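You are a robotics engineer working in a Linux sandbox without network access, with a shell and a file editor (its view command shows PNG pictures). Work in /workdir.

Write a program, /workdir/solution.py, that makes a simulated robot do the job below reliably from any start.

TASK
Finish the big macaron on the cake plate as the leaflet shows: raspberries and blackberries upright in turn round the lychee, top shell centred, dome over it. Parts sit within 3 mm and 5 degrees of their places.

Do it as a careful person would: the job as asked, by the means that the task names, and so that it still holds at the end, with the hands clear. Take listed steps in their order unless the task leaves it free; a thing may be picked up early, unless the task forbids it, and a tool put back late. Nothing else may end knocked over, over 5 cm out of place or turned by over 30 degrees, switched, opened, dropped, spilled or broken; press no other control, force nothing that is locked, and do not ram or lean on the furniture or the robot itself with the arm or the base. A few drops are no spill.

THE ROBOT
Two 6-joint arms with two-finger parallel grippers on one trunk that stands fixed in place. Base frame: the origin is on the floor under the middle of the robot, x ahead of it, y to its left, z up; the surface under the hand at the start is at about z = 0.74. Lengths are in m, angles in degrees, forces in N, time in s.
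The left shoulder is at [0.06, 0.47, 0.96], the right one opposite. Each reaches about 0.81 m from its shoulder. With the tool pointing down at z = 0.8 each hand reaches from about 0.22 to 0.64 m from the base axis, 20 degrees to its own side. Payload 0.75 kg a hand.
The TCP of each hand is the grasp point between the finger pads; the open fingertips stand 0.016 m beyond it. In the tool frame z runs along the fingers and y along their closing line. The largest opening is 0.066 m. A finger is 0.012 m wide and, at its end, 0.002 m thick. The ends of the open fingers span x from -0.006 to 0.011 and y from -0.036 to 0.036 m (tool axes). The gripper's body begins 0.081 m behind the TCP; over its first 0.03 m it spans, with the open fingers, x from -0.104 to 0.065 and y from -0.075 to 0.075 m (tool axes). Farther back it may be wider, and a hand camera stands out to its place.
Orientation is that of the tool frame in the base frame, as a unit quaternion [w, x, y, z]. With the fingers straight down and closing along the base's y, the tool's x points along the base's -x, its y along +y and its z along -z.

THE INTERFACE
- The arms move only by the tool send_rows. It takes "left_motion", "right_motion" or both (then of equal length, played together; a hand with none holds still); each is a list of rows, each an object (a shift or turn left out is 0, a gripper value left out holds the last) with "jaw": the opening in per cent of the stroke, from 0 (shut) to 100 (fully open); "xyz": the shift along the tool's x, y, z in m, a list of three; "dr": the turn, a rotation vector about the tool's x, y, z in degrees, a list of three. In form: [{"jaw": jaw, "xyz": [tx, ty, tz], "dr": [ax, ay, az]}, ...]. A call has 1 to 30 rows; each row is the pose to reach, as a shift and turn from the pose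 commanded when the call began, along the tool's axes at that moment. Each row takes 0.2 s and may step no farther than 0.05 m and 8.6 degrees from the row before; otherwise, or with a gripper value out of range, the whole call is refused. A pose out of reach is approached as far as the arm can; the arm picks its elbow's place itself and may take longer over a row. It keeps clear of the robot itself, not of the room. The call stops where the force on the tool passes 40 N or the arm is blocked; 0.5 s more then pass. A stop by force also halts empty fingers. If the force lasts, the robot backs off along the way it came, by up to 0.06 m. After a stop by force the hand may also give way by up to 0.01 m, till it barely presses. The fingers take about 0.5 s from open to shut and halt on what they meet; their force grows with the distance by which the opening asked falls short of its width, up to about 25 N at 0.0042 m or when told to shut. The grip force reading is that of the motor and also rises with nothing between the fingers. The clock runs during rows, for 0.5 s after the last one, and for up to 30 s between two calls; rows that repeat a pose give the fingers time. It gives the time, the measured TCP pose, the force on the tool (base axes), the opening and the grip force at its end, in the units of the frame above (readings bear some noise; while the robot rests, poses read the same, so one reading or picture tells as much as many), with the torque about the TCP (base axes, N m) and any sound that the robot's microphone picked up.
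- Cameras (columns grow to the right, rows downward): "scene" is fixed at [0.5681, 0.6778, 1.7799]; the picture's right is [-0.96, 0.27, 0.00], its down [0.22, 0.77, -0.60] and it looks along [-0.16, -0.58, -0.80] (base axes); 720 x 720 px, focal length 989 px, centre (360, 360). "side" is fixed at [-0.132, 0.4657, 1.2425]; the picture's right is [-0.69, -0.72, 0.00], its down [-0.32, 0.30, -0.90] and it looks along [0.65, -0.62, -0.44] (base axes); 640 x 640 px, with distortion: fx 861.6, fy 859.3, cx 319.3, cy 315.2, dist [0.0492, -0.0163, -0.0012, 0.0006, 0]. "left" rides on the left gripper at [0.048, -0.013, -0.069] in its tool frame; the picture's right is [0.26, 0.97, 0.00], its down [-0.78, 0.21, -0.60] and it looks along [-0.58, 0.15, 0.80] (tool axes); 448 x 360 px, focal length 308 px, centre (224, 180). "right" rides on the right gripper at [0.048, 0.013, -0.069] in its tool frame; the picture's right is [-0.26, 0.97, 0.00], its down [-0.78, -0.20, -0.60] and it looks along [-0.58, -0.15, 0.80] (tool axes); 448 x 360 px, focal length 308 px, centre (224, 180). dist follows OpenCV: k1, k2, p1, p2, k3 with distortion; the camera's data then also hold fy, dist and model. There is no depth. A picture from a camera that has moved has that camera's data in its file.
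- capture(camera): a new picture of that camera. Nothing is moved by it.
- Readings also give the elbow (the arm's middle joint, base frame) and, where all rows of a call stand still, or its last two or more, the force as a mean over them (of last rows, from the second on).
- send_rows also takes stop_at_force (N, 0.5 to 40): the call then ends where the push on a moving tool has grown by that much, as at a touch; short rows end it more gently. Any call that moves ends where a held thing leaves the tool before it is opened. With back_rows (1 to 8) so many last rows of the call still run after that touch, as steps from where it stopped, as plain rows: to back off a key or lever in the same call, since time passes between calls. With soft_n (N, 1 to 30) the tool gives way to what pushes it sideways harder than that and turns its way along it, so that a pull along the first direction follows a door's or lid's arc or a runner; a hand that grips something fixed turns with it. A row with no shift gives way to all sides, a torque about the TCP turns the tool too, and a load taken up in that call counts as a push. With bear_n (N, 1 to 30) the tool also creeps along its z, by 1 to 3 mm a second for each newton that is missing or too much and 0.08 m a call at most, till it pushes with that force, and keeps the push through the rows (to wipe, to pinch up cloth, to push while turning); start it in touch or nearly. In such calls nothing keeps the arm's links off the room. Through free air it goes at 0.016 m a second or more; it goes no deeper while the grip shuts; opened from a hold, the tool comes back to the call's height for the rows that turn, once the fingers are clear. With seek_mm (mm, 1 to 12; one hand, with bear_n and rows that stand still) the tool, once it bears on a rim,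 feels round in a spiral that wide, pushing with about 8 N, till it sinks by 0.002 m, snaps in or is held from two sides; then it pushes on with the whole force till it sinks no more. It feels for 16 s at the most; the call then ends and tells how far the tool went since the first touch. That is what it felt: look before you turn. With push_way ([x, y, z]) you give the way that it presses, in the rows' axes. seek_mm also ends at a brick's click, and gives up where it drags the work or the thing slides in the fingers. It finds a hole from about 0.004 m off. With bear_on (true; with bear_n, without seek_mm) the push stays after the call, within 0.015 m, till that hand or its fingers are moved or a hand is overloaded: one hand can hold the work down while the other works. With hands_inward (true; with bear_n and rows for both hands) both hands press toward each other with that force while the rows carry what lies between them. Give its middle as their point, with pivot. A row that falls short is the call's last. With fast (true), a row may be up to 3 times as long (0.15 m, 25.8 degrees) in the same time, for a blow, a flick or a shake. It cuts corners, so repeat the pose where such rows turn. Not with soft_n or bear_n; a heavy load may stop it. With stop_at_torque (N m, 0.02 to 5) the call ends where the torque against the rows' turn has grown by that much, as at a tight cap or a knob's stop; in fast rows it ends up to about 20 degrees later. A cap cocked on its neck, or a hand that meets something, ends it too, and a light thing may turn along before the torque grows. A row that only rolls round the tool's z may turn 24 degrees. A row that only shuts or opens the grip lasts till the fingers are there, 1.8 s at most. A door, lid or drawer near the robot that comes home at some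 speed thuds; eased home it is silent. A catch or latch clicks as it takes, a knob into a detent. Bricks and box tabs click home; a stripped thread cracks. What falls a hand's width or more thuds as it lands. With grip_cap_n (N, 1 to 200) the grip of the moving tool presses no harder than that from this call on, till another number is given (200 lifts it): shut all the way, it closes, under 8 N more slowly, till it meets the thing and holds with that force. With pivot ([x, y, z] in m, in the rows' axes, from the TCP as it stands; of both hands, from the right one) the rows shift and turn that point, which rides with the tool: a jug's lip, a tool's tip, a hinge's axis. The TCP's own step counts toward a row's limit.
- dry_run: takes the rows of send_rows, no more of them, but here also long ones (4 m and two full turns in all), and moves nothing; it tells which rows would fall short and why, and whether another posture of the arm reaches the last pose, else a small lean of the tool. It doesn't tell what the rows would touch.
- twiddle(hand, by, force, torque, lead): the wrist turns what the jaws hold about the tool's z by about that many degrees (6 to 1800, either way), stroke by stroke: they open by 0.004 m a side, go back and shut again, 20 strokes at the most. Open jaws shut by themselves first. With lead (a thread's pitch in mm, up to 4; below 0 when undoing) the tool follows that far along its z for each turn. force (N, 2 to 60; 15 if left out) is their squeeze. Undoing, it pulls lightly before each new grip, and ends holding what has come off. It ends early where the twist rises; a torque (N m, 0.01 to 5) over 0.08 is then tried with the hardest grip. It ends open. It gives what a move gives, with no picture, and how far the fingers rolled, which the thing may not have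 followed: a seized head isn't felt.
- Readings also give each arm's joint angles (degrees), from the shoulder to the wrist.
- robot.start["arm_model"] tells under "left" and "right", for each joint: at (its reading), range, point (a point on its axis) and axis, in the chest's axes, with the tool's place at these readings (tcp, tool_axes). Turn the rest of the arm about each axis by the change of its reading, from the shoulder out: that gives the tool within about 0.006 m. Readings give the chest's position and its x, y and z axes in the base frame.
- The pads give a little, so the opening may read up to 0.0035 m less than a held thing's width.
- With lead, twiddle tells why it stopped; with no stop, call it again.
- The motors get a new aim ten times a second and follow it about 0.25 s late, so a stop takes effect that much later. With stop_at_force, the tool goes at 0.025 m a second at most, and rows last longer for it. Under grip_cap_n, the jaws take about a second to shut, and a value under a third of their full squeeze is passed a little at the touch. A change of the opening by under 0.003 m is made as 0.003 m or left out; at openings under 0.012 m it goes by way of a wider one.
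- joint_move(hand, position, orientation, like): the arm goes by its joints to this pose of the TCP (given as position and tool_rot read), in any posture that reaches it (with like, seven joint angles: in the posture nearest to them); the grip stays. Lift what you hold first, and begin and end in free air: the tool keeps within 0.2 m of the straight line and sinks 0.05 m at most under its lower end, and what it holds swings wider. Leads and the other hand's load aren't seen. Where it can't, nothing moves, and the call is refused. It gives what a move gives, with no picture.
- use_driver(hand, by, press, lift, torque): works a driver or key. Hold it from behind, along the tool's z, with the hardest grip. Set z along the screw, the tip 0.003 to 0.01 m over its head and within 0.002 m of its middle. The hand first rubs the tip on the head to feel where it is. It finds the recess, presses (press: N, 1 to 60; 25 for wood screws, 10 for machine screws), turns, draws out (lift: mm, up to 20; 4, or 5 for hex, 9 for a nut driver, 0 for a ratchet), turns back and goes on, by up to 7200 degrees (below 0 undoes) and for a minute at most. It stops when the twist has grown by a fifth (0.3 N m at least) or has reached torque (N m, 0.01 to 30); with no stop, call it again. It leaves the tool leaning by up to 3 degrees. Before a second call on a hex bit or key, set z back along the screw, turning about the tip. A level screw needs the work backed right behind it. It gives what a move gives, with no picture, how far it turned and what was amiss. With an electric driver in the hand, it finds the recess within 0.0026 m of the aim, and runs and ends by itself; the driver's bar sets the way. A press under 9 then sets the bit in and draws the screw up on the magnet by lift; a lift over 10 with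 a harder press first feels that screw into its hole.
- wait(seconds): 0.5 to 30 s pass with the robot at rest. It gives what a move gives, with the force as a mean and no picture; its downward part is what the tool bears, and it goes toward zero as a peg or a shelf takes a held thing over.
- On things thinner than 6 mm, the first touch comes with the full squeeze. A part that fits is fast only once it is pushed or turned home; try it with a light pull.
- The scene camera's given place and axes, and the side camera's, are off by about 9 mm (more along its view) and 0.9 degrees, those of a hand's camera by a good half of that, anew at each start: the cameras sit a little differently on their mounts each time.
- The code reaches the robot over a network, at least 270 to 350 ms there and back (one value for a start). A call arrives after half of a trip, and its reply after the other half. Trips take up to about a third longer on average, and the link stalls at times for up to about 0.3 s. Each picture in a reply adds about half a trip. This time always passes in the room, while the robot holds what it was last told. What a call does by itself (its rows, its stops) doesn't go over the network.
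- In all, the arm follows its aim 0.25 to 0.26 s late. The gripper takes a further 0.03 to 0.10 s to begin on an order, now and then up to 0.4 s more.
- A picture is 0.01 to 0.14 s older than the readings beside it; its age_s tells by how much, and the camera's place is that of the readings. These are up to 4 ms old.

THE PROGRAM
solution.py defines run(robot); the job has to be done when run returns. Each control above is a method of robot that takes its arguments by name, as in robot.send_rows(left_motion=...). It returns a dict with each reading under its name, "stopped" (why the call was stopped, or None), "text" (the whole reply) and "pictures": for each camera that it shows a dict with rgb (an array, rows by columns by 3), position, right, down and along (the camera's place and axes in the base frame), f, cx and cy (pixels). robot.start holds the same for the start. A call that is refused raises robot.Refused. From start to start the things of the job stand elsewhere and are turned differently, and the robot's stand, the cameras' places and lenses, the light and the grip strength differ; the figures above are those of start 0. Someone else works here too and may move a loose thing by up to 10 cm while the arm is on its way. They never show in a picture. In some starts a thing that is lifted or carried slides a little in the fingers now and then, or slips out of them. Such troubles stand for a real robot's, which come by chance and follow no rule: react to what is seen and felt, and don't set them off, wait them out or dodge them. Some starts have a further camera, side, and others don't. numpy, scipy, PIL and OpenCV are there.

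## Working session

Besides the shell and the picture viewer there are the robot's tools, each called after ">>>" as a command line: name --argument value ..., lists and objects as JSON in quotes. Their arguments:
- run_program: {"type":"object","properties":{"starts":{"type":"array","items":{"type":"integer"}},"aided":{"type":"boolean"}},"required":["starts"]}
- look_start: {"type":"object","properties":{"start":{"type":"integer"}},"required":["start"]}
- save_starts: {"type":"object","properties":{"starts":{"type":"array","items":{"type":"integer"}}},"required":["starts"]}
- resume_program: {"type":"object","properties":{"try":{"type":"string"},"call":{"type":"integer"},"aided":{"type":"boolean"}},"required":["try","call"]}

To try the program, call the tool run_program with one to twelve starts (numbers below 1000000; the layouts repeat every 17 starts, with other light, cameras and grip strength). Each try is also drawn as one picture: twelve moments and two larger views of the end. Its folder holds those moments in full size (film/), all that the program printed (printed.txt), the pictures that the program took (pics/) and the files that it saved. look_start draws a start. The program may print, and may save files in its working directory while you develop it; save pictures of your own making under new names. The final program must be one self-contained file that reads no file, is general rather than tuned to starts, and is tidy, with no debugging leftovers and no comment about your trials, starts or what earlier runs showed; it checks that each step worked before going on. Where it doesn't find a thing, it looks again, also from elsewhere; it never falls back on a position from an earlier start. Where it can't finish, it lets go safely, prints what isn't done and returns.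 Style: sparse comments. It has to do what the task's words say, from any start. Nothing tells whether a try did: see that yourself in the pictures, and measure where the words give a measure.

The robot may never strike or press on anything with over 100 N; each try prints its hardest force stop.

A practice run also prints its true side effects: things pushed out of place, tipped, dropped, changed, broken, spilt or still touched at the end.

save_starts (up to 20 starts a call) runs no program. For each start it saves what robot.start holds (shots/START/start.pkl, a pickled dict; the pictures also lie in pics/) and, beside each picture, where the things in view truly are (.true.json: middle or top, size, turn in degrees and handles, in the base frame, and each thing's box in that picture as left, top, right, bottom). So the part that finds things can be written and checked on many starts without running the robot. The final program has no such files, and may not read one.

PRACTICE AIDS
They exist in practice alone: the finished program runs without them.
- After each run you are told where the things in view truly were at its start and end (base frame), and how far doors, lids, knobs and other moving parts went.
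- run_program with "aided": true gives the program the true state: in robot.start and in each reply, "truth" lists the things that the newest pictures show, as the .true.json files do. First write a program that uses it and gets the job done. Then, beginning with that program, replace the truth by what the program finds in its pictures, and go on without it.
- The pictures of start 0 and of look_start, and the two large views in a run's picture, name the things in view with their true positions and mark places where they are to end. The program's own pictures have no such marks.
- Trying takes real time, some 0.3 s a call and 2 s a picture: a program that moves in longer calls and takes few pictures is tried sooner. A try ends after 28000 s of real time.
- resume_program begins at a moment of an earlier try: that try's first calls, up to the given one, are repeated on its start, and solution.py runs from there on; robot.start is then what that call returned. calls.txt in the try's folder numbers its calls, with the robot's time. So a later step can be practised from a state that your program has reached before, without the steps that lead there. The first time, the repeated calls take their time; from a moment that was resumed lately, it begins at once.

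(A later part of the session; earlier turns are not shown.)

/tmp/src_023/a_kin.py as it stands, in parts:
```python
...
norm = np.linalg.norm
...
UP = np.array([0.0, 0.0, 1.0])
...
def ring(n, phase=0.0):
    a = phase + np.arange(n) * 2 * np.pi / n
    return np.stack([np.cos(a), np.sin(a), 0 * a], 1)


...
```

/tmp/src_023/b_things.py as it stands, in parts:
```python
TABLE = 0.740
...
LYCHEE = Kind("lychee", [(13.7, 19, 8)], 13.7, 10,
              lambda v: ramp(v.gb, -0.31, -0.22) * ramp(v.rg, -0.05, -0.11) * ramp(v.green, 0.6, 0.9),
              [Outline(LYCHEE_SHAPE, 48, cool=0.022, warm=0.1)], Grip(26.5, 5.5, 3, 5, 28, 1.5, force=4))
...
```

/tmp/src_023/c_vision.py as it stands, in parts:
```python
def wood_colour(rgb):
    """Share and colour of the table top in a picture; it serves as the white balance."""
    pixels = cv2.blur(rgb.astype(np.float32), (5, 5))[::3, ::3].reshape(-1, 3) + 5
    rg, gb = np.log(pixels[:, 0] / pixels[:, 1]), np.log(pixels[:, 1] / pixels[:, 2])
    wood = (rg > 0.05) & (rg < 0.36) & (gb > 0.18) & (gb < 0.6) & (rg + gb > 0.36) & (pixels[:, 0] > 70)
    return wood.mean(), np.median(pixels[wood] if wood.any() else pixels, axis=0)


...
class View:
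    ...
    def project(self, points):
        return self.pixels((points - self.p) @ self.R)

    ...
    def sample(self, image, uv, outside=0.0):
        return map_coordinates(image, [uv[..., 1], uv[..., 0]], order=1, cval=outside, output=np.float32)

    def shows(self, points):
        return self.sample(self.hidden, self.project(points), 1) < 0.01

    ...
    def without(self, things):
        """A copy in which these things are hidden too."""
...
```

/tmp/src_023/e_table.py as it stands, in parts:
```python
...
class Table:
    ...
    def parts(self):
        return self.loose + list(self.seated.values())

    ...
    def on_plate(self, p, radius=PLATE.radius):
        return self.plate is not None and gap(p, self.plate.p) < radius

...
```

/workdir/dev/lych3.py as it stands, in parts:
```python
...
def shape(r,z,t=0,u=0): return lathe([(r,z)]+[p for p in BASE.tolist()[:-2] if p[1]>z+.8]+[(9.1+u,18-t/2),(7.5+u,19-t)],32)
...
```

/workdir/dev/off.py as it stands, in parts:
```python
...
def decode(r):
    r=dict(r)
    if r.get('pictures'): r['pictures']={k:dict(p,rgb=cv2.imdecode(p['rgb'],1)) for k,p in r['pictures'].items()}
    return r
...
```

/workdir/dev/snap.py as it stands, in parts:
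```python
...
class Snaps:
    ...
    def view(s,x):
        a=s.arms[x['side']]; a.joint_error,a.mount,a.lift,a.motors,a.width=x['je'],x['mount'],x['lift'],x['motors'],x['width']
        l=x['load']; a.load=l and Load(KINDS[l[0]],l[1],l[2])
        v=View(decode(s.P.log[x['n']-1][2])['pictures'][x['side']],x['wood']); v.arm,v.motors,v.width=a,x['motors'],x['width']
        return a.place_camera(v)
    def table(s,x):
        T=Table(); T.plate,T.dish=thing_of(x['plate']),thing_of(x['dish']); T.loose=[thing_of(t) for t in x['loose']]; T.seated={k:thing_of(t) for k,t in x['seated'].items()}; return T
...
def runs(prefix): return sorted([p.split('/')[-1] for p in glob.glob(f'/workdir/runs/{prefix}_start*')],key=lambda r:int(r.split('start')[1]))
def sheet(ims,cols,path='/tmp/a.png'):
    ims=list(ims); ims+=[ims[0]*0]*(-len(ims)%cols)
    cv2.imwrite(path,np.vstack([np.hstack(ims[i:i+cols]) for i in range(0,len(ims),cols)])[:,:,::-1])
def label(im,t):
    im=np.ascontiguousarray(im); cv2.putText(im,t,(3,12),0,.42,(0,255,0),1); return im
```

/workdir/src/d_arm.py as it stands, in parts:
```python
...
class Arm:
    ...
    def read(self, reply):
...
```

```bash
cd /workdir; cat src/g_job.py
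```

```text
SURVEY_BEARINGS = {"left": (28, 45, 62), "right": (62, 45, 26, 5)}
# The sweeps of a search: shift of the bearings, reach, height and tilt of the hands.
SWEEPS = ((0, 0.3, 1.0, -3), (8, 0.3, 0.98, -24), (-6, 0.36, 0.97, 6))
# How far from its seat (mm) and from upright (degrees) a part may be seen before it is placed again.
PLAY = {RASPBERRY: (4.0, 8), BLACKBERRY: (4.0, 8), LYCHEE: (3.2, 5), SHELL: (2.0, 3.5), DOME: (2.2, 5)}
MOST_MOVES, MOST_TROUBLES = 60, 6


class Job:
    """Builds the macaron part by part, and maps the table afresh whenever a step goes wrong."""

    def __init__(self, robot):
        self.arms = [Arm(robot, side) for side in ("left", "right")]
        self.table = Table()
        self.courses, self.failures = [], []
        self.leg = self.attempt = None
        self.rejections = [0] * len(SEATS)

    def planner(self):
        return Planner(self.table, self.arms, self.failures)

    def nearest(self, p):
        return sorted(self.arms, key=lambda arm: gap(arm.chain.shoulder, p))

    def station(self, arm, inward, reach=0.3, z=1.0, tilt=-3):
        yaw = -inward * arm.mirror[1]
        return arm.solve(at(arm.chain.shoulder + turn(UP * rad(yaw))[:, 0] * reach, z), facing(yaw, tilt))

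    def go(self, arm, goal, width=None):
        path = self.planner().route(arm, goal, max(arm.width, width or 0))
        if path:
            arm.follow(path, width=width)

    def park(self, arm):
        if not arm.parked:
            self.go(arm, self.station(arm, 5, 0.27, tilt=0))
            arm.parked = True

    def travel(self, arm, goal, width=None):
        """Moves an arm through free air, after the other one has made way."""
        for other in self.arms:
            if other is not arm:
                self.park(other)
        arm.parked = False
        self.go(arm, goal, width)

    def sweep(self, shift, reach, z, tilt):
        """Pictures of the whole table from both hands."""
        views = []
        for arm in self.arms:
            for inward in SURVEY_BEARINGS[arm.side]:
                self.travel(arm, self.station(arm, inward + shift, reach, z, tilt), STROKE)
                views.append(arm.look())
        return views

    def look_from(self, target, options):
        arm, q = self.planner().viewpoint(target, options)
        if arm is None:
            return []
        self.travel(arm, q, STROKE)
        return [arm.look()]

    def look_at(self, arm, thing, aside=0, tilt=0, distance=0.22):
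        """A picture of a thing, as nearly from that side as the arm's reach allows."""
        return self.look_from(thing.p + UP * max(0.02, thing.kind.middle), [
            (arm, aside * share, tilt + more, distance + farther)
            for farther, more, share in itertools.product((0, 0.04, 0.08, 0.14), (0, 8, 16, 24), (1, 0.5))])

    def look_down(self, aside):
        """A picture of the plate, as nearly from straight above as a hand can get."""
        plate, riders = self.table.plate, self.table.riders()
        covered = any(part.kind is DOME for part in riders)
        target, distance = plate.p + UP * (0.06 if covered else 0.035), 0.24 if covered else 0.17
        turns = (0, 50, -50) if covered else (0, 50, -50, 100, -100, 140, -140)
        return self.look_from(target, [
            (arm, aside + more, tilt, distance + farther) for tilt, farther, more, arm
            in itertools.product((-22, -13, 0, 12, 24), (0, 0.04), turns, self.nearest(plate.p))])

    def read(self, views):
        self.table.read([view.arm.place_camera(view) for view in views])
        dbg('map', [(t.kind.name[:4], (t.p * 1e3).round().astype(int).tolist()) for t in self.table.things() + [self.table.dish] if t])

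    def note_landmarks(self, view):
        for kind in BERRIES:
            for match in view.find(kind, self.table.dish.p, 0.13, DISH_FLOOR, rise=0.01):
                if match.merit() > 0.6 and match.seen > 0.9:
                    view.arm.note(view, kind, match.p, UP * kind.middle, DISH_FLOOR + kind.middle, 0.025)
        for rough in view.find(PLATE, self.table.plate.p, 0.12, TABLE, rise=0.01, most=2)[:1]:
            scratch = Table()
            scratch.plate = Thing(PLATE, rough.p, rough.R)
            match = scratch.fit_plate(view, search=True, rise=0.003, lean=3)
            dbg('  plate', match.p, match.seen, match.support, np.degrees(turn_of(match.R)))
            if match.seen > 0.7 and match.support > 0.7:
                for point in ring(8) * 0.06 + UP * 0.025:
                    view.arm.note(view, PLATE, match.p, match.R @ point, TABLE + 0.025, 0.015)

    def calibrate(self, arm):
        """Looks at the dish and the plate from several sides to find the errors of the arm's readings."""
        near, far = sorted((self.table.dish, self.table.plate), key=lambda thing: gap(thing.p, arm.chain.shoulder))
        views = []
        for thing, aside, tilt, distance in ((near, 0, 5, 0.3), (near, 35, 0, 0.24), (near, -35, 0, 0.24),
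                                             (near, 0, 22, 0.22), (near, 0, 0, 0.19), (far, 0, 10, 0.25)):
            for view in self.look_at(arm, thing, aside, tilt, distance):
                views.append(view)
                self.note_landmarks(view)
                if arm.sightings:
                    arm.calibrate_joints()
                    dbg('cal', arm.side, len(arm.sightings), len(arm.landmarks), np.degrees(arm.joint_error), arm.lift * 1e3)
        if len({sighting[1] for sighting in arm.sightings}) < 3:
            raise Trouble(f"the {arm.side} camera saw too little to be calibrated")
        return views

    def align_arms(self, views):
        """Sets the two shoulder joints' zeros so that both hands see the large things in one place."""
        views, pairs = [view.arm.place_camera(view) for view in views], []
        for kind in (PLATE, DISH, SHELL):
            seen = [self.table.candidates([view for view in views if view.arm is arm], kind) for arm in self.arms]
            if all(seen) and gap(seen[0][0].p, seen[1][0].p) < 0.07:
                pairs.append([things[0].p for things in seen])

        def misses(x):
            turned = [[p + np.cross(arm.chain.axes[0], p - arm.chain.shoulder) * rad(change)
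                       for arm, p, change in zip(self.arms, pair, x)] for pair in pairs]
            return np.concatenate([x / 2] + [(left - right)[:2] / 0.004 for left, right in turned])

        for arm, change in zip(self.arms, least_squares(misses, np.zeros(2), loss="soft_l1").x):
            arm.joint_error[0] += rad(change)
        dbg('align', misses(np.zeros(2))[2:] * 4, [np.degrees(arm.joint_error[0]) for arm in self.arms], misses(np.degrees([arm.joint_error[0] for arm in self.arms]))[2:] * 4)

    def prepare(self):
        """Finds the things, calibrates both arms on them and lays down the order of the work."""
        table = self.table
        for arm in self.arms[::-1]:
            arm.swing(self.station(arm, 5, 0.27, tilt=0))
            arm.parked = True
        views = self.sweep(*SWEEPS[0])
        for arm in self.arms:
            own = [view for view in views if view.arm is arm]
            for inward in (30, 45, 15):
                self.travel(arm, self.station(arm, inward, tilt=-20), 0.036)
                if arm.calibrate_mount(own[-2:] + [arm.look()]):
                    break
            else:
                raise Trouble(f"the {arm.side} camera doesn't see its fingers")
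        self.read(views)
        for sweep in SWEEPS[1:]:
            if not (table.plate and table.dish):
                views += self.sweep(*sweep)
                self.read(views)
        if not (table.plate and table.dish):
            raise Trouble("the cake plate or the fruit dish can't be found")
        for arm in self.arms[::-1]:
            views += self.calibrate(arm)
        self.align_arms(views)
        self.read(views)
        self.review()
        outward = bearing(table.plate.p - self.nearest(table.plate.p)[0].chain.shoulder)
        first = int(abs(wrap(bearing(table.plate.R[:, 0]) - outward, 90)) > 22.5)
        self.courses = [(RASPBERRY, range(first, 8, 2)), (BLACKBERRY, range(1 - first, 8, 2)),
                        (LYCHEE, [CENTRE]), (SHELL, [TOP]), (DOME, [COVER])]

    def review(self):
        """Maps the table afresh, and looks again from elsewhere while a part is missing."""
        table, views = self.table, []
        for sweep, aside in zip(SWEEPS, (0, 35, -35)):
            views += self.sweep(*sweep)
            self.read(views)
            if any(part.kind in FRUIT for part in table.loose) or table.lacking():
                views += self.look_at(self.nearest(table.dish.p)[0], table.dish, aside, -8)
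                self.read(views)
            if DOME not in table.lacking() and self.inspect() and not table.lacking():
                return
        table.vanished.clear()
        raise Trouble("not found: " + (", ".join(kind.name for kind in table.lacking()) or PLATE.name))

    def sits(self, view, k):
        """Whether the view shows the part of seat k upright and in its place."""
        part = self.table.seated[k]
        seen = self.table.sight(view, part, 0.008)
        if seen is None:
            return False
        part.p, part.R = seen.p, seen.R if part.kind in BERRIES else part.R
        offset, lean = PLAY[part.kind]
        offset = max(offset, min(3.0, offset + 0.3 * self.rejections[k]))
        dbg('  sits', k, part.kind.name, gap(part.p, self.table.seat(k)) * 1e3, seen.lean())
        return gap(part.p, self.table.seat(k)) < offset * MM and seen.lean() < lean

    def inspect(self):
        """Checks the plate from above; parts that don't sit right count as loose again. False if it isn't seen."""
        table = self.table
        if any(part.kind is DOME for part in table.strays()):
            return True
        for kind, seats in self.undone()[:1]:
            for k, part in itertools.product(seats, table.loose[:]):
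                if part.kind is kind and k not in table.seated and gap(part.p, table.seat(k)) < 0.004:
                    table.loose.remove(part)
                    table.seated[k] = part
        widest = max([LYCHEE.radius] + [part.kind.radius for part in table.riders()])
        doubtful = [k for k, part in table.seated.items() if widest in (LYCHEE.radius, part.kind.radius)]
        views = []
        for aside in (0, 30, -30):
            for view in self.look_down(aside):
                if table.track_plate(view, search=True):
                    views.append(view)
                    doubtful = [k for k in doubtful if not self.sits(view, k)]
            if views and not doubtful:
                break
        if not views:
            return False
        for k in doubtful:
            table.loose.append(table.seated.pop(k))
            self.rejections[k] += 1
            dbg('TROUBLE unseated', k)
        for part in [part for part in table.loose if table.on_plate(part.p)]:
            part.p = at(part.p, table.floor(part.kind, part.p)) if part.kind in FRUIT else part.p
            seen = next(filter(None, (table.sight(view, part, 0.008) for view in views[::-1])), None)
            if seen:
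                part.p, part.R = seen.p, seen.R
            else:
                table.loose.remove(part)
        for view in views[::-1]:
            table.find_strays(view)
        dbg('TRUTH', truth_report())
        return True

    def study(self, dome):
        """Measures from several sides how the dome leans where it has come down on the plate."""
        table, arm = self.table, self.nearest(dome.p)[0]
        views = [view for aside in (0, 50, -50) for view in self.look_at(arm, dome, aside, -10, 0.16)]
        fits = [view.fit(DOME.outlines, pose.base(), pose.R, 0.004, 0.006, 6, others=set(views) - {view})
                for view in views for rough in filter(None, [table.fit_lid(view, DOME, dome.p, 0.04)])
                for pose in table.leanings(view, DOME, rough.thing(DOME).p)]
        match = max(fits, key=Match.merit, default=None)
        if not (match and match.good()):
            table.vanished.append(dome)
            raise Trouble("the dome isn't where it was")
        dome.p, dome.R = match.thing(DOME).p, match.R
        dbg('study', dome.p, dome.lean(), match.seen, match.support, TAP.truth and [(t['centre'], t['tilt']) for t in TAP.truth if t['name'] == 'cake dome'])

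    def locate(self, view, thing, half=0.0, reach=0.004):
        """Puts a part's place on the map right from a close view; False if it isn't seen there."""
        if self.table.on_plate(thing.p):
            self.table.track_plate(view, drift=0.003)
        seen = self.table.sight(view, thing, half, reach)
        if seen:
            thing.p, thing.R = seen.p, seen.R
            return True
        return thing.kind in BERRIES and self.table.on_cream(thing.p) and view.coloured(thing.kind, thing.p) > 0.8

    def grasp(self, leg, R, base):
        """Closes the jaws on the part; the view of it in the fingers if it is held well, else they open again."""
        arm, thing, grip = leg.arm, leg.thing, leg.thing.kind.grip
        if not self.locate(arm.look(), thing):
            raise Trouble(f"the {thing.kind.name} isn't between the fingers")
        rise = self.table.headroom(thing.kind, thing.p)
        arm.bring(base, thing.anchor() + UP * (rise + 0.3 * MM if rise else -0.3 * MM), R, 1.0 * MM, 1.2 * MM)
        arm.set_jaws(0, grip.force)
        view, across = arm.look(), arm.pose()[1][:, 1]
        thing.p = thing.p + across * (across @ (arm.where(base) - thing.anchor()))
        if not self.locate(view, thing, reach=0.0013):
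            self.locate(view, thing)
        miss = arm.where(base) - thing.anchor() - UP * rise
        dbg(' closed', arm.width, miss * 1e3, thing.lean())
        if abs(arm.width - grip.width) < 0.005 and norm(miss) < 0.2 * grip.width:
            return view
        arm.set_jaws(grip.width + leg.pick.spare)
        return None

    def pick(self, leg):
        """Takes the part and lifts it; None if it turns out to lean otherwise than was planned for."""
        arm, thing, kind, table = leg.arm, leg.thing, leg.thing.kind, self.table
        R, base = facing(leg.pick.yaw, leg.pick.tilt), kind.grip.base(leg.pick.tilt)
        axis, self.attempt = thing.axis(), Attempt(arm, thing.p, leg.pick)
        hover = thing.anchor() + watch_offset(R, HOVER)
        self.travel(arm, arm.solve(hover - R @ base, R), kind.grip.width + leg.pick.spare)
        if not self.locate(arm.look(), thing, 0.015):
            table.vanished.append(thing)
            raise Trouble(f"the {kind.name} isn't where it was")
        if angle(thing.R[:, 2], axis) > LEANING + 2:
            return None
        low = thing.anchor() + UP * (table.headroom(kind, thing.p) + 0.002)
        arm.follow(arm.line(base, R, thing.anchor() + UP * HOVER, low), 0.6)
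        view = next(filter(None, (self.grasp(leg, R, base) for _ in range(3))), None)
        if view is None:
            raise Trouble(f"the {kind.name} wasn't caught")
        arm.hold(thing)
        table.loose.remove(thing)
        arm.follow(arm.line(arm.load.centre, R, thing.centre(), thing.centre() + UP * table.lift(thing))[1:], 0.6)
        return view

    def check_load(self, arm, view, clear):
        """Measures the part in the fingers; against a cluttered ground only whether it has slid down in them."""
        held = arm.carried()
        kind = held.kind
        if arm.width < kind.grip.width - 0.006:
            raise Trouble(f"the {kind.name} has slipped out")
        sideways = 0.0006 if clear else 0.0002
        fits = (view.fit(kind.outlines, held.base() - UP * slide, held.R, 0.002, 0.003, drift=sideways)
                for slide in (0, 0.003, 0.006))
        match = max(fits, key=lambda match: match.merit() - 15 * norm(match.p - held.base()))
        dbg(' in hand', (match.p - held.base()) * 1e3, match.seen, match.support, arm.width)
        if match.good(0.3) and (clear or match.p[2] < held.base()[2] - 1.5 * MM):
            arm.hold(match.thing(kind))

    def aim(self, leg, first):
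        """Looks at the load and at its goal, and tells where that is."""
        arm, goal = leg.arm, leg.goal
        view = arm.look()
        self.check_load(arm, view, first and leg.thing.kind is not LYCHEE)
        if goal.seat is not None:
            tracked = self.table.track_plate(view, arm.carried(), drift=0.02 if first else 0.001)
            if first and not tracked:
                tracked = self.table.track_plate(view, arm.carried(), search=True)
            if tracked is False or first and not tracked:
                raise Trouble("the plate isn't where it was")
            return self.table.seat(goal.seat)
        view = view.without([arm.carried()])
        others = (match for kind in FRUIT for match in view.find(kind, goal.p, 0.03, goal.p[2]))
        if first and any(gap(other.p, goal.p) < 0.022 for other in others):
            raise Trouble("the resting place is taken")
        return goal.p

    def put(self, leg, view=None):
        """Sets the part in the hand down at its goal, and draws the hand back to where it sees it."""
        arm, goal, kind, table = leg.arm, leg.goal, leg.thing.kind, self.table
        R, grip = facing(leg.put.yaw, leg.put.tilt), kind.grip
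        self.attempt = Attempt(arm, goal.p, leg.put)

        def foot():
            return arm.load.centre - R.T @ UP * kind.middle

        def overhang():
            """How far the lowest point of a leaning part lies under its foot."""
            held = Thing(kind, np.zeros(3), R @ arm.load.R)
            if kind in BERRIES:
                return max(0.0, -held.points()[:, 2].min())
            return -held.hull()[:, 2].min() if held.lean() > 5 else 0.0

        q = self.planner().lookout(leg, view) if goal.seat == TOP else None
        self.travel(arm, arm.solve(goal.p + watch_offset(R, grip.hover) - R @ foot(), R) if q is None else q)
        target = self.aim(leg, True)
        way = arm.line(foot(), R, target + UP * grip.hover, target + UP * (0.009 + overhang()))
        arm.follow((way[:1] if q is None else self.planner().route(arm, way[0], arm.width)) + way[1:], 0.6)
        target = self.aim(leg, False)
        tips = (hand_points(arm.width) - foot()) @ R[2]
        drop = max(grip.drop + overhang(), table.lowest(target) - tips.min())
        arm.bring(foot(), target + UP * drop, R, 0.7 * MM, 1.3 * MM)
        point = foot()
        thing = Thing(kind, at(arm.where(point), target[2]), R @ arm.load.R if kind in BERRIES else np.eye(3))
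        dbg(' down', (arm.where(point) - target) * 1e3, drop * 1e3, RELEASE(arm, point, target))
        arm.set_jaws(arm.width + grip.release)
        arm.load = None
        if goal.seat is None:
            table.loose.append(thing)
        else:
            table.seated[goal.seat] = thing
        arm.follow(arm.line(point, R, target + UP * drop, target + UP * HOVER)[1:]
                   + [arm.solve(target + watch_offset(R, HOVER) - R @ point, R)], 0.6)
        return thing

    def choose(self, kind, seats):
        """The next leg towards filling the seats; what lies in the way on the plate is set aside first."""
        table, planner = self.table, self.planner()
        parts = [] if table.strays() else [part for part in table.loose if part.kind is kind]
        leg = planner.next_leg(parts, [Goal(table.seat(k), k) for k in seats])
        for part in sorted(table.loose, key=lambda part: -part.kind.height):
            if leg.arm is None and table.at_plate(part):
                leg = (planner.righting_leg(part) if part.lies()
                       else planner.leg(part, part, planner.resting_places(part)[:20]))
        neighbours = [(gap(part.p, stray.p), k) for stray in table.strays() if stray.lies()
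                      for k, part in table.seated.items()]
        if leg.arm is None and neighbours and min(neighbours)[0] < 0.035:
            table.loose.append(table.seated.pop(min(neighbours)[1]))
            return self.choose(kind, seats)
        if leg.arm is None:
            raise Trouble(f"no {kind.name} can be brought to the plate")
        dbg('plan', leg.cost, leg.arm.side, leg.thing.kind.name, leg.thing.p, round(leg.thing.lean()), 'pick', np.round(leg.pick, 3), 'put', np.round(leg.put, 3), 'seat', leg.goal.seat, leg.goal.p)
        return leg

    def serve(self, kind, seats):
        """Moves one part towards the free seats and checks how it has come to rest."""
        table = self.table
        for dome in [part for part in table.strays() if part.kind is DOME]:
            self.study(dome)
        self.leg = leg = self.choose(kind, [k for k in seats if k not in table.seated])
        view = self.pick(leg)
        if view is None:
            return
        part = self.put(leg, view)
        if leg.goal.seat is None:
            if not self.locate(leg.arm.look(), part, 0.015):
                raise Trouble(f"the {part.kind.name} isn't where it was put")
            if not table.at_plate(leg.thing):
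                return
        elif any(k not in table.seated for k in seats):
            view = leg.arm.look()
            if table.track_plate(view) and self.sits(view, leg.goal.seat):
                return
        if not self.inspect() or table.lacking():
            raise Trouble("not all parts are to be seen on the plate")
        if leg.goal.seat is not None and leg.goal.seat not in table.seated:
            self.failures.append(self.attempt)

    def withdraw(self):
        """Lifts the hands clear after a failed step, and sets down what they still hold."""
        for arm in self.arms:
            if arm.parked:
                continue
            if arm.load is None and arm.width < BERRY_GRIP.width + 0.003:
                arm.set_jaws(BERRY_GRIP.width + BERRY_GRIP.release)
            z = arm.pose()[0][2]
            top = 0.96 if arm.load and arm.load.kind is DOME else 0.87
            arm.follow([arm.raised(arm.q, height) for height in np.arange(z, max(top, z + 0.02), 0.03) + 0.03], 0.6)
            arm.swing(arm.q)
            if arm.load and arm.width < arm.load.kind.grip.width - 0.006:
                arm.load = None
            if arm.load:
                self.put(self.planner().way_back(self.leg))

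    def let_go(self, arm):
        """The last resort: lowers the part in the hand onto whatever is under it."""
        if arm.load is None:
            return
        for _ in range(20):
            (p, R), room = arm.pose(), self.planner().clearance(arm, arm.q, arm.width)
            if room < MM:
                break
            arm.follow([arm.solve(p - UP * min(0.03, room + MM), R)], 0.5)
        arm.set_jaws(arm.width + arm.load.kind.grip.release)
        arm.load = None
        arm.follow([arm.raised(arm.q, arm.pose()[0][2] + 0.04)], 0.6)

    def undone(self):
        return [(kind, seats) for kind, seats in self.courses if any(k not in self.table.seated for k in seats)]

    def work(self):
        """Goes on till the job is done, or till several steps in a row have failed with no part gained."""
        trouble, troubles, record = None, 0, 0
        for _ in range(MOST_MOVES):
            self.attempt = None
            try:
                if trouble:
                    self.withdraw()
                if not self.courses:
                    self.prepare()
                elif trouble:
                    self.review()
                trouble = None
                if not self.undone():
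                    break
                self.serve(*self.undone()[0])
            except Trouble as error:
                dbg('TROUBLE', error)
                trouble, troubles = str(error), troubles + 1
                self.failures += [self.attempt] if self.attempt else []
                if troubles >= MOST_TROUBLES:
                    break
            if len(self.table.seated) > record:
                record, troubles = len(self.table.seated), 0
        self.finish(trouble)

    def finish(self, trouble):
        """Leaves the hands empty and clear, and tells what isn't done."""
        steps = [self.withdraw] if trouble else []
        steps += [functools.partial(self.let_go, arm) for arm in self.arms]
        for step in steps + [functools.partial(self.park, arm) for arm in self.arms]:
            try:
                step()
            except Trouble as more:
                print(f"While clearing the hands: {more}.")
        left = [kind.name for kind, _ in self.undone()] if self.courses else ["everything"]
        if left or trouble:
            print(f"Not done: {', '.join(left) or 'the last check'}" + (f" ({trouble})." if trouble else "."))
        else:
            print("The macaron is finished and under its dome.")


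def run(robot):
    Job(robot).work()
```

```bash
cd /workdir; cat dev/off.py; cat > dev/wb2.py <<'E'
exec(open('/workdir/dev/snap.py').read())
S=Snaps(sys.argv[1]); side=sys.argv[2]; ims=[]
for x in S.snaps:
    if x['side']==side and x['n']<60:
        rgb=S.rgb(x); rgb=decode(S.P.log[x['n']-1][2])['pictures'][side]['rgb']
        sh,c=wood_colour(rgb)
        print(x['n'],x['tag'],round(sh,2),c.round(),np.log(c[:2]/c[1:]).round(2),x['wood'].round())
        pixels = cv2.blur(rgb.astype(np.float32), (5, 5)) + 5
        rg, gb = np.log(pixels[..., 0] / pixels[..., 1]), np.log(pixels[..., 1] / pixels[..., 2])
        wood = (rg > 0.05) & (rg < 0.36) & (gb > 0.18) & (gb < 0.6) & (rg + gb > 0.36) & (pixels[..., 0] > 70)
        if len(ims)<12:
            ims.append(label(rgb.copy(),str(x['n']))); m=rgb.copy(); m[~wood]=0; ims.append(m)
sheet(ims,4)
E
python3 dev/wb2.py 025_start224 left
```

```text
import pickle,time,json,glob,sys
for f in sorted(glob.glob('/workdir/src/[a-z]_*.py')): exec(compile(open(f).read(),f,'exec'))
np.set_printoptions(precision=4,suppress=True,linewidth=200)
def dbg(*a): print(*[f'{x:.4g}' if isinstance(x,float) else x for x in a])
def decode(r):
    r=dict(r)
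    if r.get('pictures'): r['pictures']={k:dict(p,rgb=cv2.imdecode(p['rgb'],1)) for k,p in r['pictures'].items()}
    return r
class Play:
    class Refused(Exception): pass
    def __init__(s,run):
        s.d=pickle.load(open(f'/workdir/runs/{run}/log.pkl','rb')); s.start=s.d['start']; s.log=s.d['log']; s.i=0
    def capture(s,camera): return decode(s.log[s.i][2])
    def views(s,arms):
        out=[]
        for s.i,(name,kw,r) in enumerate(s.log):
            for k,a in arms.items():
                if isinstance(r,dict) and k+'_tool_rot' in r: a.read(r)
            if name=='capture' and kw['camera'] in arms:
                a=arms[kw['camera']]; out.append(a.look()); out[-1].i=s.i
        return out
    def truth(s,i=None):
        T={}
        for r in [s.start]+[l[2] for l in s.log[:i]]:
            if isinstance(r,dict):
                for t in r.get('truth') or []: T[t['name'],tuple(t['centre'])]=t
        return list(T.values())
4 sweep 0.71 [152. 126.  90.] [0.19 0.34] [152. 126.  90.]
6 sweep 0.65 [150. 122.  85.] [0.21 0.36] [152. 126.  90.]
8 sweep 0.52 [171. 128.  89.] [0.29 0.36] [152. 126.  90.]
20 prepare 0.63 [150. 124.  94.] [0.19 0.28] [152. 126.  90.]
36 look_from 0.52 [175. 129.  84.] [0.31 0.43] [152. 126.  90.]
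38 look_from 0.5 [169. 125.  81.] [0.3  0.43] [152. 126.  90.]
40 look_from 0.45 [168. 123.  78.] [0.31 0.45] [152. 126.  90.]
42 look_from 0.4 [163. 120.  77.] [0.31 0.44] [152. 126.  90.]
44 look_from 0.37 [179. 131.  84.] [0.31 0.44] [152. 126.  90.]
46 look_from 0.31 [171. 126.  82.] [0.3  0.43] [152. 126.  90.]
48 sweep 0.71 [148. 123.  88.] [0.19 0.33] [148. 123.  88.]
50 sweep 0.65 [153. 125.  87.] [0.2  0.36] [148. 123.  88.]
52 sweep 0.52 [182. 136.  93.] [0.29 0.38] [148. 123.  88.]
```

View /tmp/a.png

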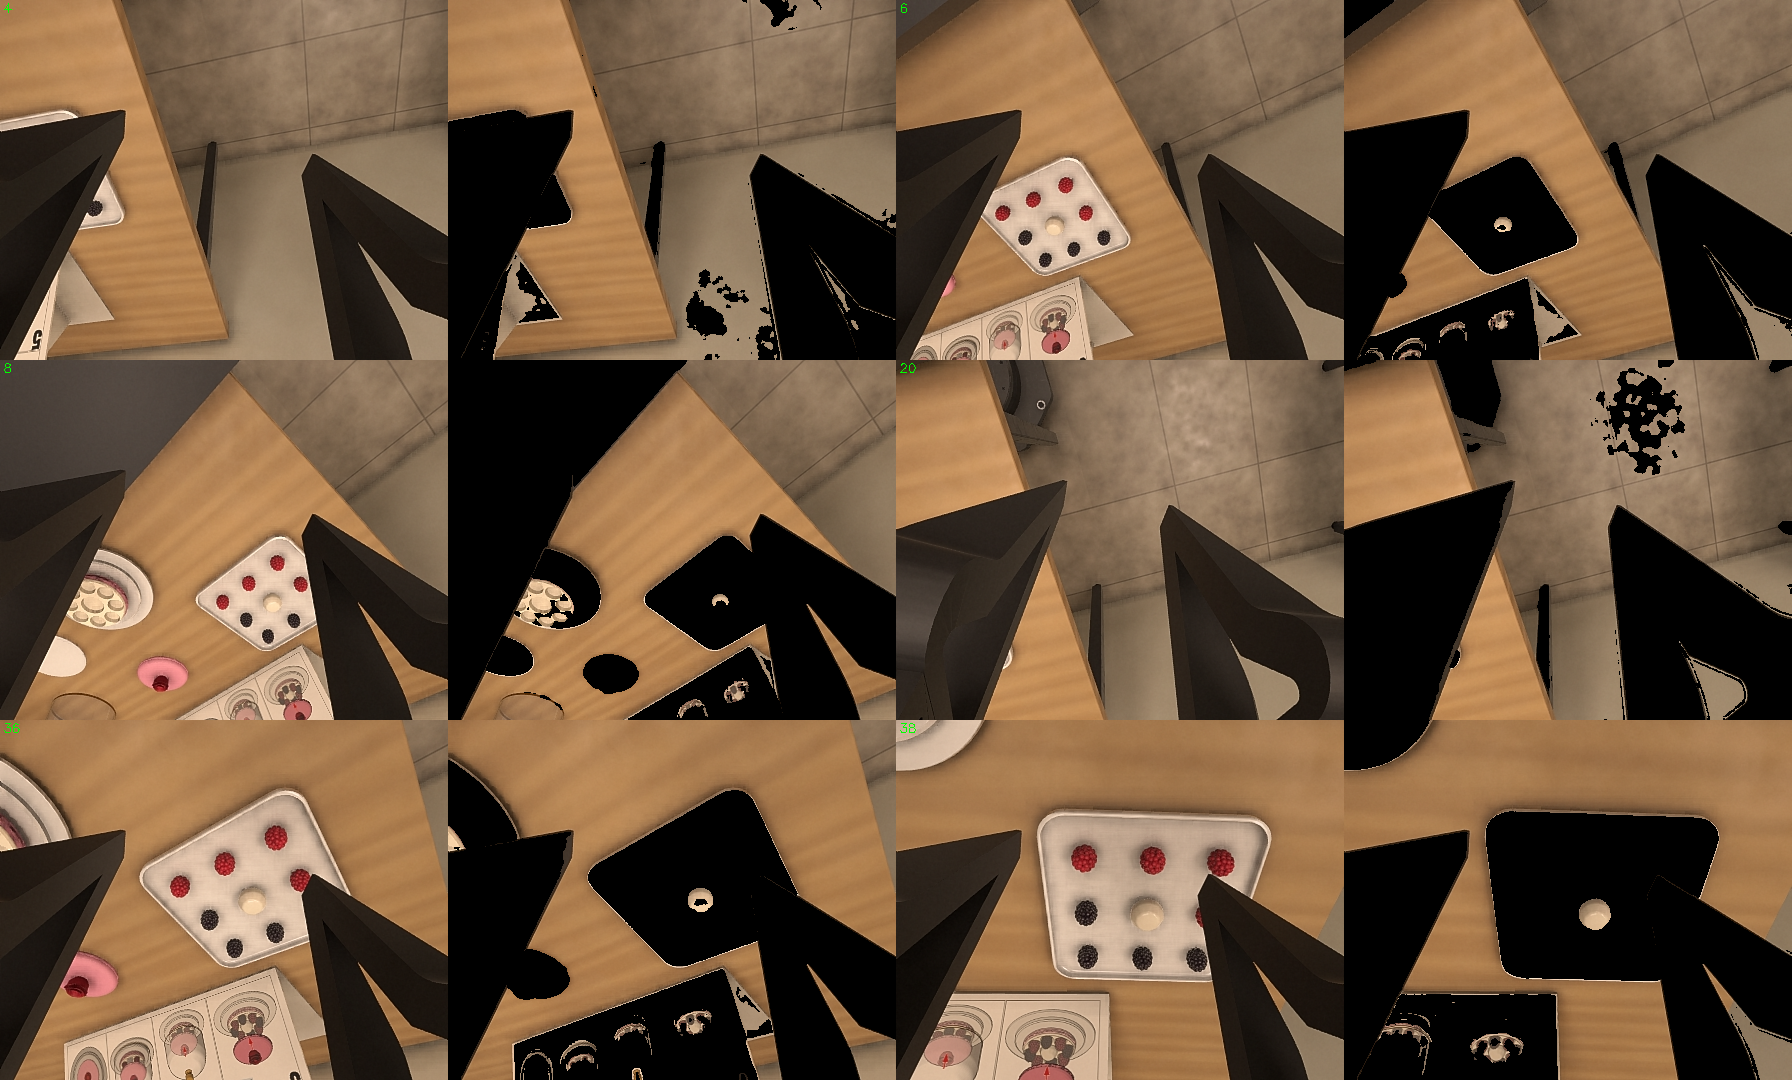

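```bash
cd /workdir; cat > dev/wb3.py <<'E'
exec(open('/workdir/dev/snap.py').read())
from multiprocessing import Pool
def table_pixels(picture):
    pixels = cv2.blur(picture["rgb"].astype(np.float32), (5, 5))[::3, ::3] + 5
    rows, columns = 3 * np.indices(pixels.shape[:2])[..., None]
    rays = ((columns - picture["cx"]) * picture["right"] + (rows - picture["cy"]) * picture["down"]) / picture["f"] + picture["along"]
    p = np.array(picture["position"])
    spots = p + rays * (TABLE - p[2]) / np.minimum(rays[..., 2:], -0.01)
    on = (np.abs(spots[..., 0] - 0.46) < 0.24) & (np.abs(spots[..., 1] + 0.08) < 0.42)
    return pixels[on & (pixels[..., 0] > 70)]
def wood2(pixels):
    gb = np.log(pixels[:, 1] / pixels[:, 2])
    w = np.abs(gb - np.percentile(gb, 75)) < 0.08
    return w.mean(), w.sum(), np.median(pixels[w], axis=0)
def L(w): return np.r_[np.log(w[:2]/w[1:]),np.log(w[1])]
def one(run):
    S=Snaps(run); out=[]
    for side in ('left','right'):
        xs=[x for x in S.snaps if x['side']==side]
        sw=[x for x in xs if x['tag']=='sweep' and x['n']<20]
        old=[x for x in xs if x['n']>60][0]['wood']
        P=[table_pixels({k:(np.array(v) if isinstance(v,list) else v) for k,v in decode(S.P.log[x['n']-1][2])['pictures'][side].items()}) for x in sw]
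        pooled=[wood2(np.vstack(P[:i+1])) for i in range(len(P))]
        out.append((run,side,L(old),np.array([L(p[2]) for p in pooled]),[round(p[0],2) for p in pooled],[p[1] for p in pooled]))
    return out
rows=sum(Pool(8).map(one,sum((runs(p) for p in sys.argv[1:]),[])),[])
for side in ('left','right'):
    D=np.array([r[3]-r[2] for r in rows if r[1]==side]); print(side,len(D)); print(np.median(D,0)); print(D.min(0)); print(D.max(0)); print(np.min([r[4] for r in rows if r[1]==side],0),np.min([r[5] for r in rows if r[1]==side],0))
for r in rows:
    if np.abs(r[3]-r[2])[:,:2].max()>0.03: print(r[0],r[1],r[2].round(2),r[3].round(2).tolist(),r[4])
E
python3 dev/wb3.py 018 019 023 024 025
```

```text
left 60
[[-0.0047 -0.008   0.0928]
 [-0.004  -0.0076  0.0677]
 [-0.004  -0.0046  0.0721]]
[[-0.0225 -0.039  -0.218 ]
 [-0.019  -0.0349 -0.1352]
 [-0.0169 -0.0346 -0.0831]]
[[0.1178 0.1094 0.2519]
 [0.1182 0.1056 0.2143]
 [0.1187 0.1008 0.216 ]]
[0.24 0.32 0.37] [1502 5013 9543]
right 60
[[-0.0086 -0.0187  0.0866]
 [-0.0082 -0.014   0.0748]
 [-0.0078 -0.0142  0.065 ]
 [-0.0077 -0.0148  0.0618]]
[[-0.0247 -0.0359 -0.0819]
 [-0.022  -0.0377 -0.0839]
 [-0.0218 -0.0326 -0.0989]
 [-0.0216 -0.0332 -0.07  ]]
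[[0.0116 0.0063 0.2817]
 [0.0101 0.0008 0.2586]
 [0.0105 0.0034 0.2333]
 [0.0104 0.0026 0.2091]]
[0.54 0.54 0.54 0.54] [ 5395 11491 16622 19902]
018_start102 right [0.23 0.34 4.91] [[0.2199999988079071, 0.3100000023841858, 5.070000171661377], [0.23000000417232513, 0.3100000023841858, 5.039999961853027], [0.23000000417232513, 0.3100000023841858, 5.010000228881836], [0.23000000417232513, 0.3100000023841858, 5.010000228881836]] [np.float64(0.67), np.float64(0.68), np.float64(0.68), np.float64(0.71)]
018_start108 left [0.24 0.4  4.99] [[0.23999999463558197, 0.3700000047683716, 5.110000133514404], [0.23999999463558197, 0.3799999952316284, 5.119999885559082], [0.23999999463558197, 0.4000000059604645, 5.070000171661377]] [np.float64(0.55), np.float64(0.6), np.float64(0.62)]
018_start109 right [0.16 0.32 4.76] [[0.14000000059604645, 0.28999999165534973, 4.909999847412109], [0.14000000059604645, 0.28999999165534973, 4.880000114440918], [0.14000000059604645, 0.28999999165534973, 4.860000133514404], [0.14000000059604645, 0.28999999165534973, 4.860000133514404]] [np.float64(0.65), np.float64(0.63), np.float64(0.63), np.float64(0.65)]
018_start110 right [0.15 0.32 4.85] [[0.14000000059604645, 0.30000001192092896, 5.010000228881836], [0.12999999523162842, 0.2800000011920929, 4.940000057220459], [0.14000000059604645, 0.28999999165534973, 4.960000038146973], [0.12999999523162842, 0.28999999165534973, 4.949999809265137]] [np.float64(0.68), np.float64(0.65), np.float64(0.66), np.float64(0.68)]
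019_start114 left [0.13 0.25 5.07] [[0.11999999731779099, 0.20999999344348907, 5.070000171661377], [0.11999999731779099, 0.20999999344348907, 5.059999942779541], [0.11999999731779099, 0.2199999988079071, 5.079999923706055]] [np.float64(0.58), np.float64(0.59), np.float64(0.6)]
019_start120 right [0.15 0.31 4.77] [[0.12999999523162842, 0.28999999165534973, 4.980000019073486], [0.12999999523162842, 0.2800000011920929, 4.889999866485596], [0.12999999523162842, 0.2800000011920929, 4.900000095367432], [0.12999999523162842, 0.2800000011920929, 4.900000095367432]] [np.float64(0.68), np.float64(0.72), np.float64(0.74), np.float64(0.76)]
019_start142 left [0.1  0.31 5.06] [[0.10000000149011612, 0.27000001072883606, 5.210000038146973], [0.10000000149011612, 0.2800000011920929, 5.130000114440918], [0.10000000149011612, 0.28999999165534973, 5.130000114440918]] [np.float64(0.56), np.float64(0.59), np.float64(0.61)]
019_start142 right [0.18 0.37 5.01] [[0.18000000715255737, 0.3400000035762787, 5.119999885559082], [0.18000000715255737, 0.3400000035762787, 5.059999942779541], [0.18000000715255737, 0.3499999940395355, 5.039999961853027], [0.18000000715255737, 0.3400000035762787, 5.039999961853027]] [np.float64(0.65), np.float64(0.67), np.float64(0.69), np.float64(0.71)]
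023_start74 left [0.19 0.34 4.89] [[0.18000000715255737, 0.30000001192092896, 5.099999904632568], [0.18000000715255737, 0.3100000023841858, 5.070000171661377], [0.1899999976158142, 0.33000001311302185, 5.010000228881836]] [np.float64(0.56), np.float64(0.59), np.float64(0.61)]
023_start202 right [0.2  0.33 4.87] [[0.18000000715255737, 0.30000001192092896, 5.019999980926514], [0.18000000715255737, 0.3100000023841858, 5.039999961853027], [0.18000000715255737, 0.3100000023841858, 5.019999980926514], [0.18000000715255737, 0.30000001192092896, 5.010000228881836]] [np.float64(0.67), np.float64(0.66), np.float64(0.66), np.float64(0.65)]
023_start210 left [0.23 0.37 4.93] [[0.20000000298023224, 0.3400000035762787, 5.090000152587891], [0.20999999344348907, 0.3499999940395355, 5.010000228881836], [0.20999999344348907, 0.36000001430511475, 5.019999980926514]] [np.float64(0.57), np.float64(0.6), np.float64(0.62)]
024_start212 right [0.16 0.33 4.94] [[0.15000000596046448, 0.28999999165534973, 5.019999980926514], [0.15000000596046448, 0.28999999165534973, 5.050000190734863], [0.15000000596046448, 0.30000001192092896, 5.059999942779541], [0.15000000596046448, 0.30000001192092896, 5.059999942779541]] [np.float64(0.69), np.float64(0.66), np.float64(0.67), np.float64(0.69)]
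024_start261 left [0.18 0.32 5.  ] [[0.1599999964237213, 0.28999999165534973, 5.090000152587891], [0.1599999964237213, 0.30000001192092896, 5.039999961853027], [0.17000000178813934, 0.30000001192092896, 5.0]] [np.float64(0.61), np.float64(0.58), np.float64(0.6)]
025_start224 left [0.19 0.33 4.81] [[0.30000001192092896, 0.4399999976158142, 4.929999828338623], [0.30000001192092896, 0.4399999976158142, 4.909999847412109], [0.30000001192092896, 0.4300000071525574, 4.920000076293945]] [np.float64(0.53), np.float64(0.51), np.float64(0.49)]
025_start228 right [0.23 0.41 4.86] [[0.20999999344348907, 0.3799999952316284, 5.0], [0.20999999344348907, 0.3700000047683716, 4.900000095367432], [0.20999999344348907, 0.3799999952316284, 4.920000076293945], [0.20999999344348907, 0.3799999952316284, 4.920000076293945]] [np.float64(0.64), np.float64(0.61), np.float64(0.62), np.float64(0.64)]
025_start250 left [0.14 0.3  4.94] [[0.12999999523162842, 0.25999999046325684, 5.110000133514404], [0.14000000059604645, 0.27000001072883606, 5.059999942779541], [0.14000000059604645, 0.27000001072883606, 5.079999923706055]] [np.float64(0.58), np.float64(0.59), np.float64(0.6)]
025_start267 right [0.13 0.29 5.  ] [[0.12999999523162842, 0.25999999046325684, 5.21999979019165], [0.12999999523162842, 0.27000001072883606, 5.199999809265137], [0.12999999523162842, 0.25999999046325684, 5.139999866485596], [0.12999999523162842, 0.27000001072883606, 5.150000095367432]] [np.float64(0.62), np.float64(0.65), np.float64(0.7), np.float64(0.74)]
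```

```bash
cd /workdir; cat > dev/wb4.py <<'E'
src=open('/workdir/dev/wb3.py').read().split('def one(run)')[0]; exec(src)
def one(run):
    S=Snaps(run); out=[]
    for side in ('left','right'):
        xs=[x for x in S.snaps if x['side']==side]
        sw=[x for x in xs if x['tag']=='sweep' and x['n']<20]
        old=L([x for x in xs if x['n']>60][0]['wood'])
        P=[table_pixels({k:(np.array(v) if isinstance(v,list) else v) for k,v in decode(S.P.log[x['n']-1][2])['pictures'][side].items()}) for x in sw]
        new=L(wood2(np.vstack(P))[2])
        for x in xs:
            if x['n']<46 or not x['plate']: continue
            T=S.table(x); ly=[t for t in T.loose if t.kind is LYCHEE and not T.on_plate(t.p)]
            if not ly: continue
            ly=ly[0]; x=dict(x,wood=np.ones(3)); v=S.view(x).without([t for t in T.parts() if t is not ly])
            d=norm(v.p-ly.p)
            if d>0.3: continue
            cols=[]
            for spots in (np.vstack([ring(12)*LYCHEE.blob*s for s in (.25,.55)])+ly.p+UP*LYCHEE.middle, ring(24)*0.024+ly.p):
                spots=spots[v.shows(spots)]
                if len(spots)<12: break
                uv=v.project(spots); cols.append([np.median(v.sample(c,uv)) for c in (v.rg,v.gb,v.channels['light'])])
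            if len(cols)==2: out.append((run,side,x['n'],x['tag'],d,old,new,np.array(cols)))
    return out
rows=sum(Pool(8).map(one,sum((runs(p) for p in sys.argv[1:]),[])),[])
pickle.dump(rows,open('/tmp/wb4.pkl','wb'))
for lo,hi in ((0,.1),(.1,.16),(.16,.3)):
  R=[r for r in rows if lo<r[4]<=hi and r[0]!='025_start224']
  for k,name in ((5,'old'),(6,'new')):
    A=np.array([r[7]-r[k] for r in R])
    for j,w in enumerate(('lychee','dish')):
        print(lo,hi,name,w,len(R),np.percentile(A[:,j],[1,10,50,90,99],axis=0).T.round(2).tolist())
E
python3 dev/wb4.py 018 019 023 024 025 | sed 's/\([0-9]\.[0-9][0-9]\)[0-9]*/\1/g'
```

```text
0 0.1 old lychee 96 [[-0.15, -0.14, -0.14, -0.12, -0.1], [-0.22, -0.21, -0.19, -0.17, -0.15], [-0.38, -0.26, -0.03, 0.2, 0.45]]
0 0.1 old dish 96 [[-0.18, -0.18, -0.17, -0.16, -0.15], [-0.3, -0.29, -0.28, -0.26, -0.22], [-0.27, -0.1, 0.08, 0.19, 0.3]]
0 0.1 new lychee 96 [[-0.14, -0.14, -0.13, -0.11, -0.1], [-0.22, -0.21, -0.18, -0.15, -0.14], [-0.43, -0.36, -0.09, 0.15, 0.34]]
0 0.1 new dish 96 [[-0.18, -0.17, -0.16, -0.16, -0.13], [-0.29, -0.29, -0.27, -0.25, -0.21], [-0.3, -0.18, 0.0, 0.13, 0.24]]
0.1 0.16 old lychee 788 [[-0.15, -0.15, -0.14, -0.13, -0.12], [-0.23, -0.22, -0.21, -0.19, -0.17], [-0.26, -0.0, 0.21, 0.39, 0.5]]
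0.1 0.16 old dish 788 [[-0.19, -0.18, -0.17, -0.16, -0.16], [-0.31, -0.3, -0.29, -0.27, -0.26], [-0.08, 0.07, 0.29, 0.42, 0.49]]
0.1 0.16 new lychee 788 [[-0.14, -0.14, -0.13, -0.13, -0.11], [-0.22, -0.21, -0.2, -0.18, -0.16], [-0.33, -0.05, 0.14, 0.3, 0.41]]
0.1 0.16 new dish 788 [[-0.18, -0.17, -0.17, -0.16, -0.15], [-0.3, -0.29, -0.28, -0.26, -0.24], [-0.13, 0.01, 0.21, 0.32, 0.4]]
0.16 0.3 old lychee 475 [[-0.18, -0.16, -0.14, -0.13, -0.12], [-0.3, -0.23, -0.22, -0.2, -0.19], [0.02, 0.14, 0.31, 0.45, 0.55]]
0.16 0.3 old dish 475 [[-0.19, -0.18, -0.17, -0.16, -0.15], [-0.31, -0.3, -0.29, -0.28, -0.27], [0.15, 0.26, 0.37, 0.48, 0.56]]
0.16 0.3 new lychee 475 [[-0.18, -0.15, -0.13, -0.13, -0.12], [-0.3, -0.22, -0.2, -0.19, -0.17], [-0.0, 0.1, 0.24, 0.37, 0.48]]
0.16 0.3 new dish 475 [[-0.18, -0.17, -0.17, -0.16, -0.14], [-0.3, -0.29, -0.28, -0.27, -0.25], [0.11, 0.21, 0.3, 0.39, 0.46]]
```

```bash
cd /workdir; cp -r src /tmp/src_025; cat dev/dbg.py; cat dev/edit.py; grep -n "0\.79\|0\.56\|0\.51" src/*.py
```

```text
# ---- development wrapper
import pickle, traceback
np.set_printoptions(precision=4, suppress=True, linewidth=200)
class Tap:
    def __init__(s, robot):
        s.r = robot; s.start = robot.start; s.Refused = robot.Refused; s.log = []; s.truth = robot.start.get('truth'); s.t = 0
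    def __getattr__(s, name):
        f = getattr(s.r, name)
        def call(**kw):
            try: r = f(**kw)
            except s.Refused as e:
                s.log.append((name, kw, ('refused', str(e)))); raise
            r2 = dict(r)
            if r.get('pictures'):
                r2['pictures'] = {k: dict(p, rgb=cv2.imencode('.png', p['rgb'])[1]) for k, p in r['pictures'].items()}
            s.log.append((name, kw, r2))
            if r.get('truth'): s.truth = r['truth']
            s.t = r.get('time_s', s.t)
            return r
        return call
MOVES = []; DBG = []; REPLAY = False
def dbg(*a):
    line = f'[{len(TAP.log)} {TAP.t:.0f}s] ' + ' '.join(f'{x:.4g}' if isinstance(x, float) else str(x) for x in a); DBG.append(line)
    if REPLAY: print(line)
def truth_report():
    T = TAP.truth or []; P = [t for t in T if t['name'] == 'cake plate']
    if not P: return ''
    c = np.array(P[0]['centre']); out = []
    for t in T:
        d = np.array(t['centre']) - c
        if t is not P[0] and np.hypot(*d[:2]) < .06:
            k = min(range(9), key=lambda k: gap(turn(UP * rad(P[0]['yaw'])) @ SEATS[k], d))
            out.append('%s %.1f t%s z%.0f' % (t['name'][:4], 1e3 * gap(turn(UP * rad(P[0]['yaw'])) @ SEATS[k], d), t['tilt'], t['foot_top_z'][0] * 1e3))
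    return '; '.join(out)
_follow = Arm.follow
def follow(self, goals, *a, **k):
    q0 = self.q; d0 = self.drag.copy(); _follow(self, goals, *a, **k)
    MOVES.append(dict(side=self.side, q0=q0, goals=goals, q=self.q, drag=d0, drag1=self.drag.copy(), miss=self.pose(goals[-1])[0] - self.pose()[0], n=len(self.robot.log)))
Arm.follow = follow
SNAPS = []; RELS = []
def RELEASE(arm, point, target):
    if TAP.truth: arm.look()
    RELS.append(dict(n=len(TAP.log), kind=arm.load.kind.name, est=arm.where(point), target=target.copy(), tool=arm.pose(), side=arm.side, plate=snap_thing(JOB.table.plate), seat=JOB.leg.goal.seat, motors=arm.motors))
    return ''
def snap_thing(t): return t and (t.kind and t.kind.name, (t.centre if isinstance(t, Load) else t.p).copy(), t.R.copy())
_look = Arm.look
def look(self):
    import sys
    v = _look(self); T = JOB.table; f = sys._getframe(1)
    SNAPS.append(dict(n=len(TAP.log), side=self.side, tag=f.f_code.co_name, p=v.p.copy(), R=v.R.copy(), wood=self.wood[1], motors=self.motors.copy(), width=self.width,
                      je=self.joint_error.copy(), mount=self.mount.copy(), lift=self.lift, tool=self.pose(), load=snap_thing(self.load),
                      plate=snap_thing(T.plate), dish=snap_thing(T.dish), loose=[snap_thing(t) for t in T.loose], seated={k: snap_thing(t) for k, t in T.seated.items()}))
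    return v
Arm.look = look
_init = Job.__init__
def init(self, robot):
    global JOB
    JOB = self; _init(self, robot)
Job.__init__ = init
_run = run
def run(robot):
    global TAP
    TAP = tap = Tap(robot)
    try: _run(tap)
    except Exception: print(traceback.format_exc()[-700:])
    if not REPLAY: open('dbg.txt', 'w').write('\n'.join(DBG))
    print('|'.join(l for l in DBG if 'TROUBLE' in l)[:600])
    print('calls', len(tap.log), 'pics', sum(l[0] == 'capture' for l in tap.log), 'time', tap.t)
    if not REPLAY: pickle.dump(dict(start=robot.start, log=tap.log, moves=MOVES, snaps=SNAPS, rels=RELS), open('log.pkl', 'wb'))
def edit(f,*pairs):
    f='/workdir/src/'+f; s=open(f).read()
    for a,b in pairs:
        assert s.count(a)==1,(f,a,s.count(a)); s=s.replace(a,b)
    open(f,'w').write(s)
src/e_table.py:105:                   np.maximum(x - TRUNK_FRONT, z - TRUNK_TOP).min() - 0.012, np.maximum(y + 0.51, z - 0.83).min(),
src/e_table.py:187:                and TRUNK_FRONT < thing.p[0] < 0.79 and -0.56 < thing.p[1] < 0.4
```

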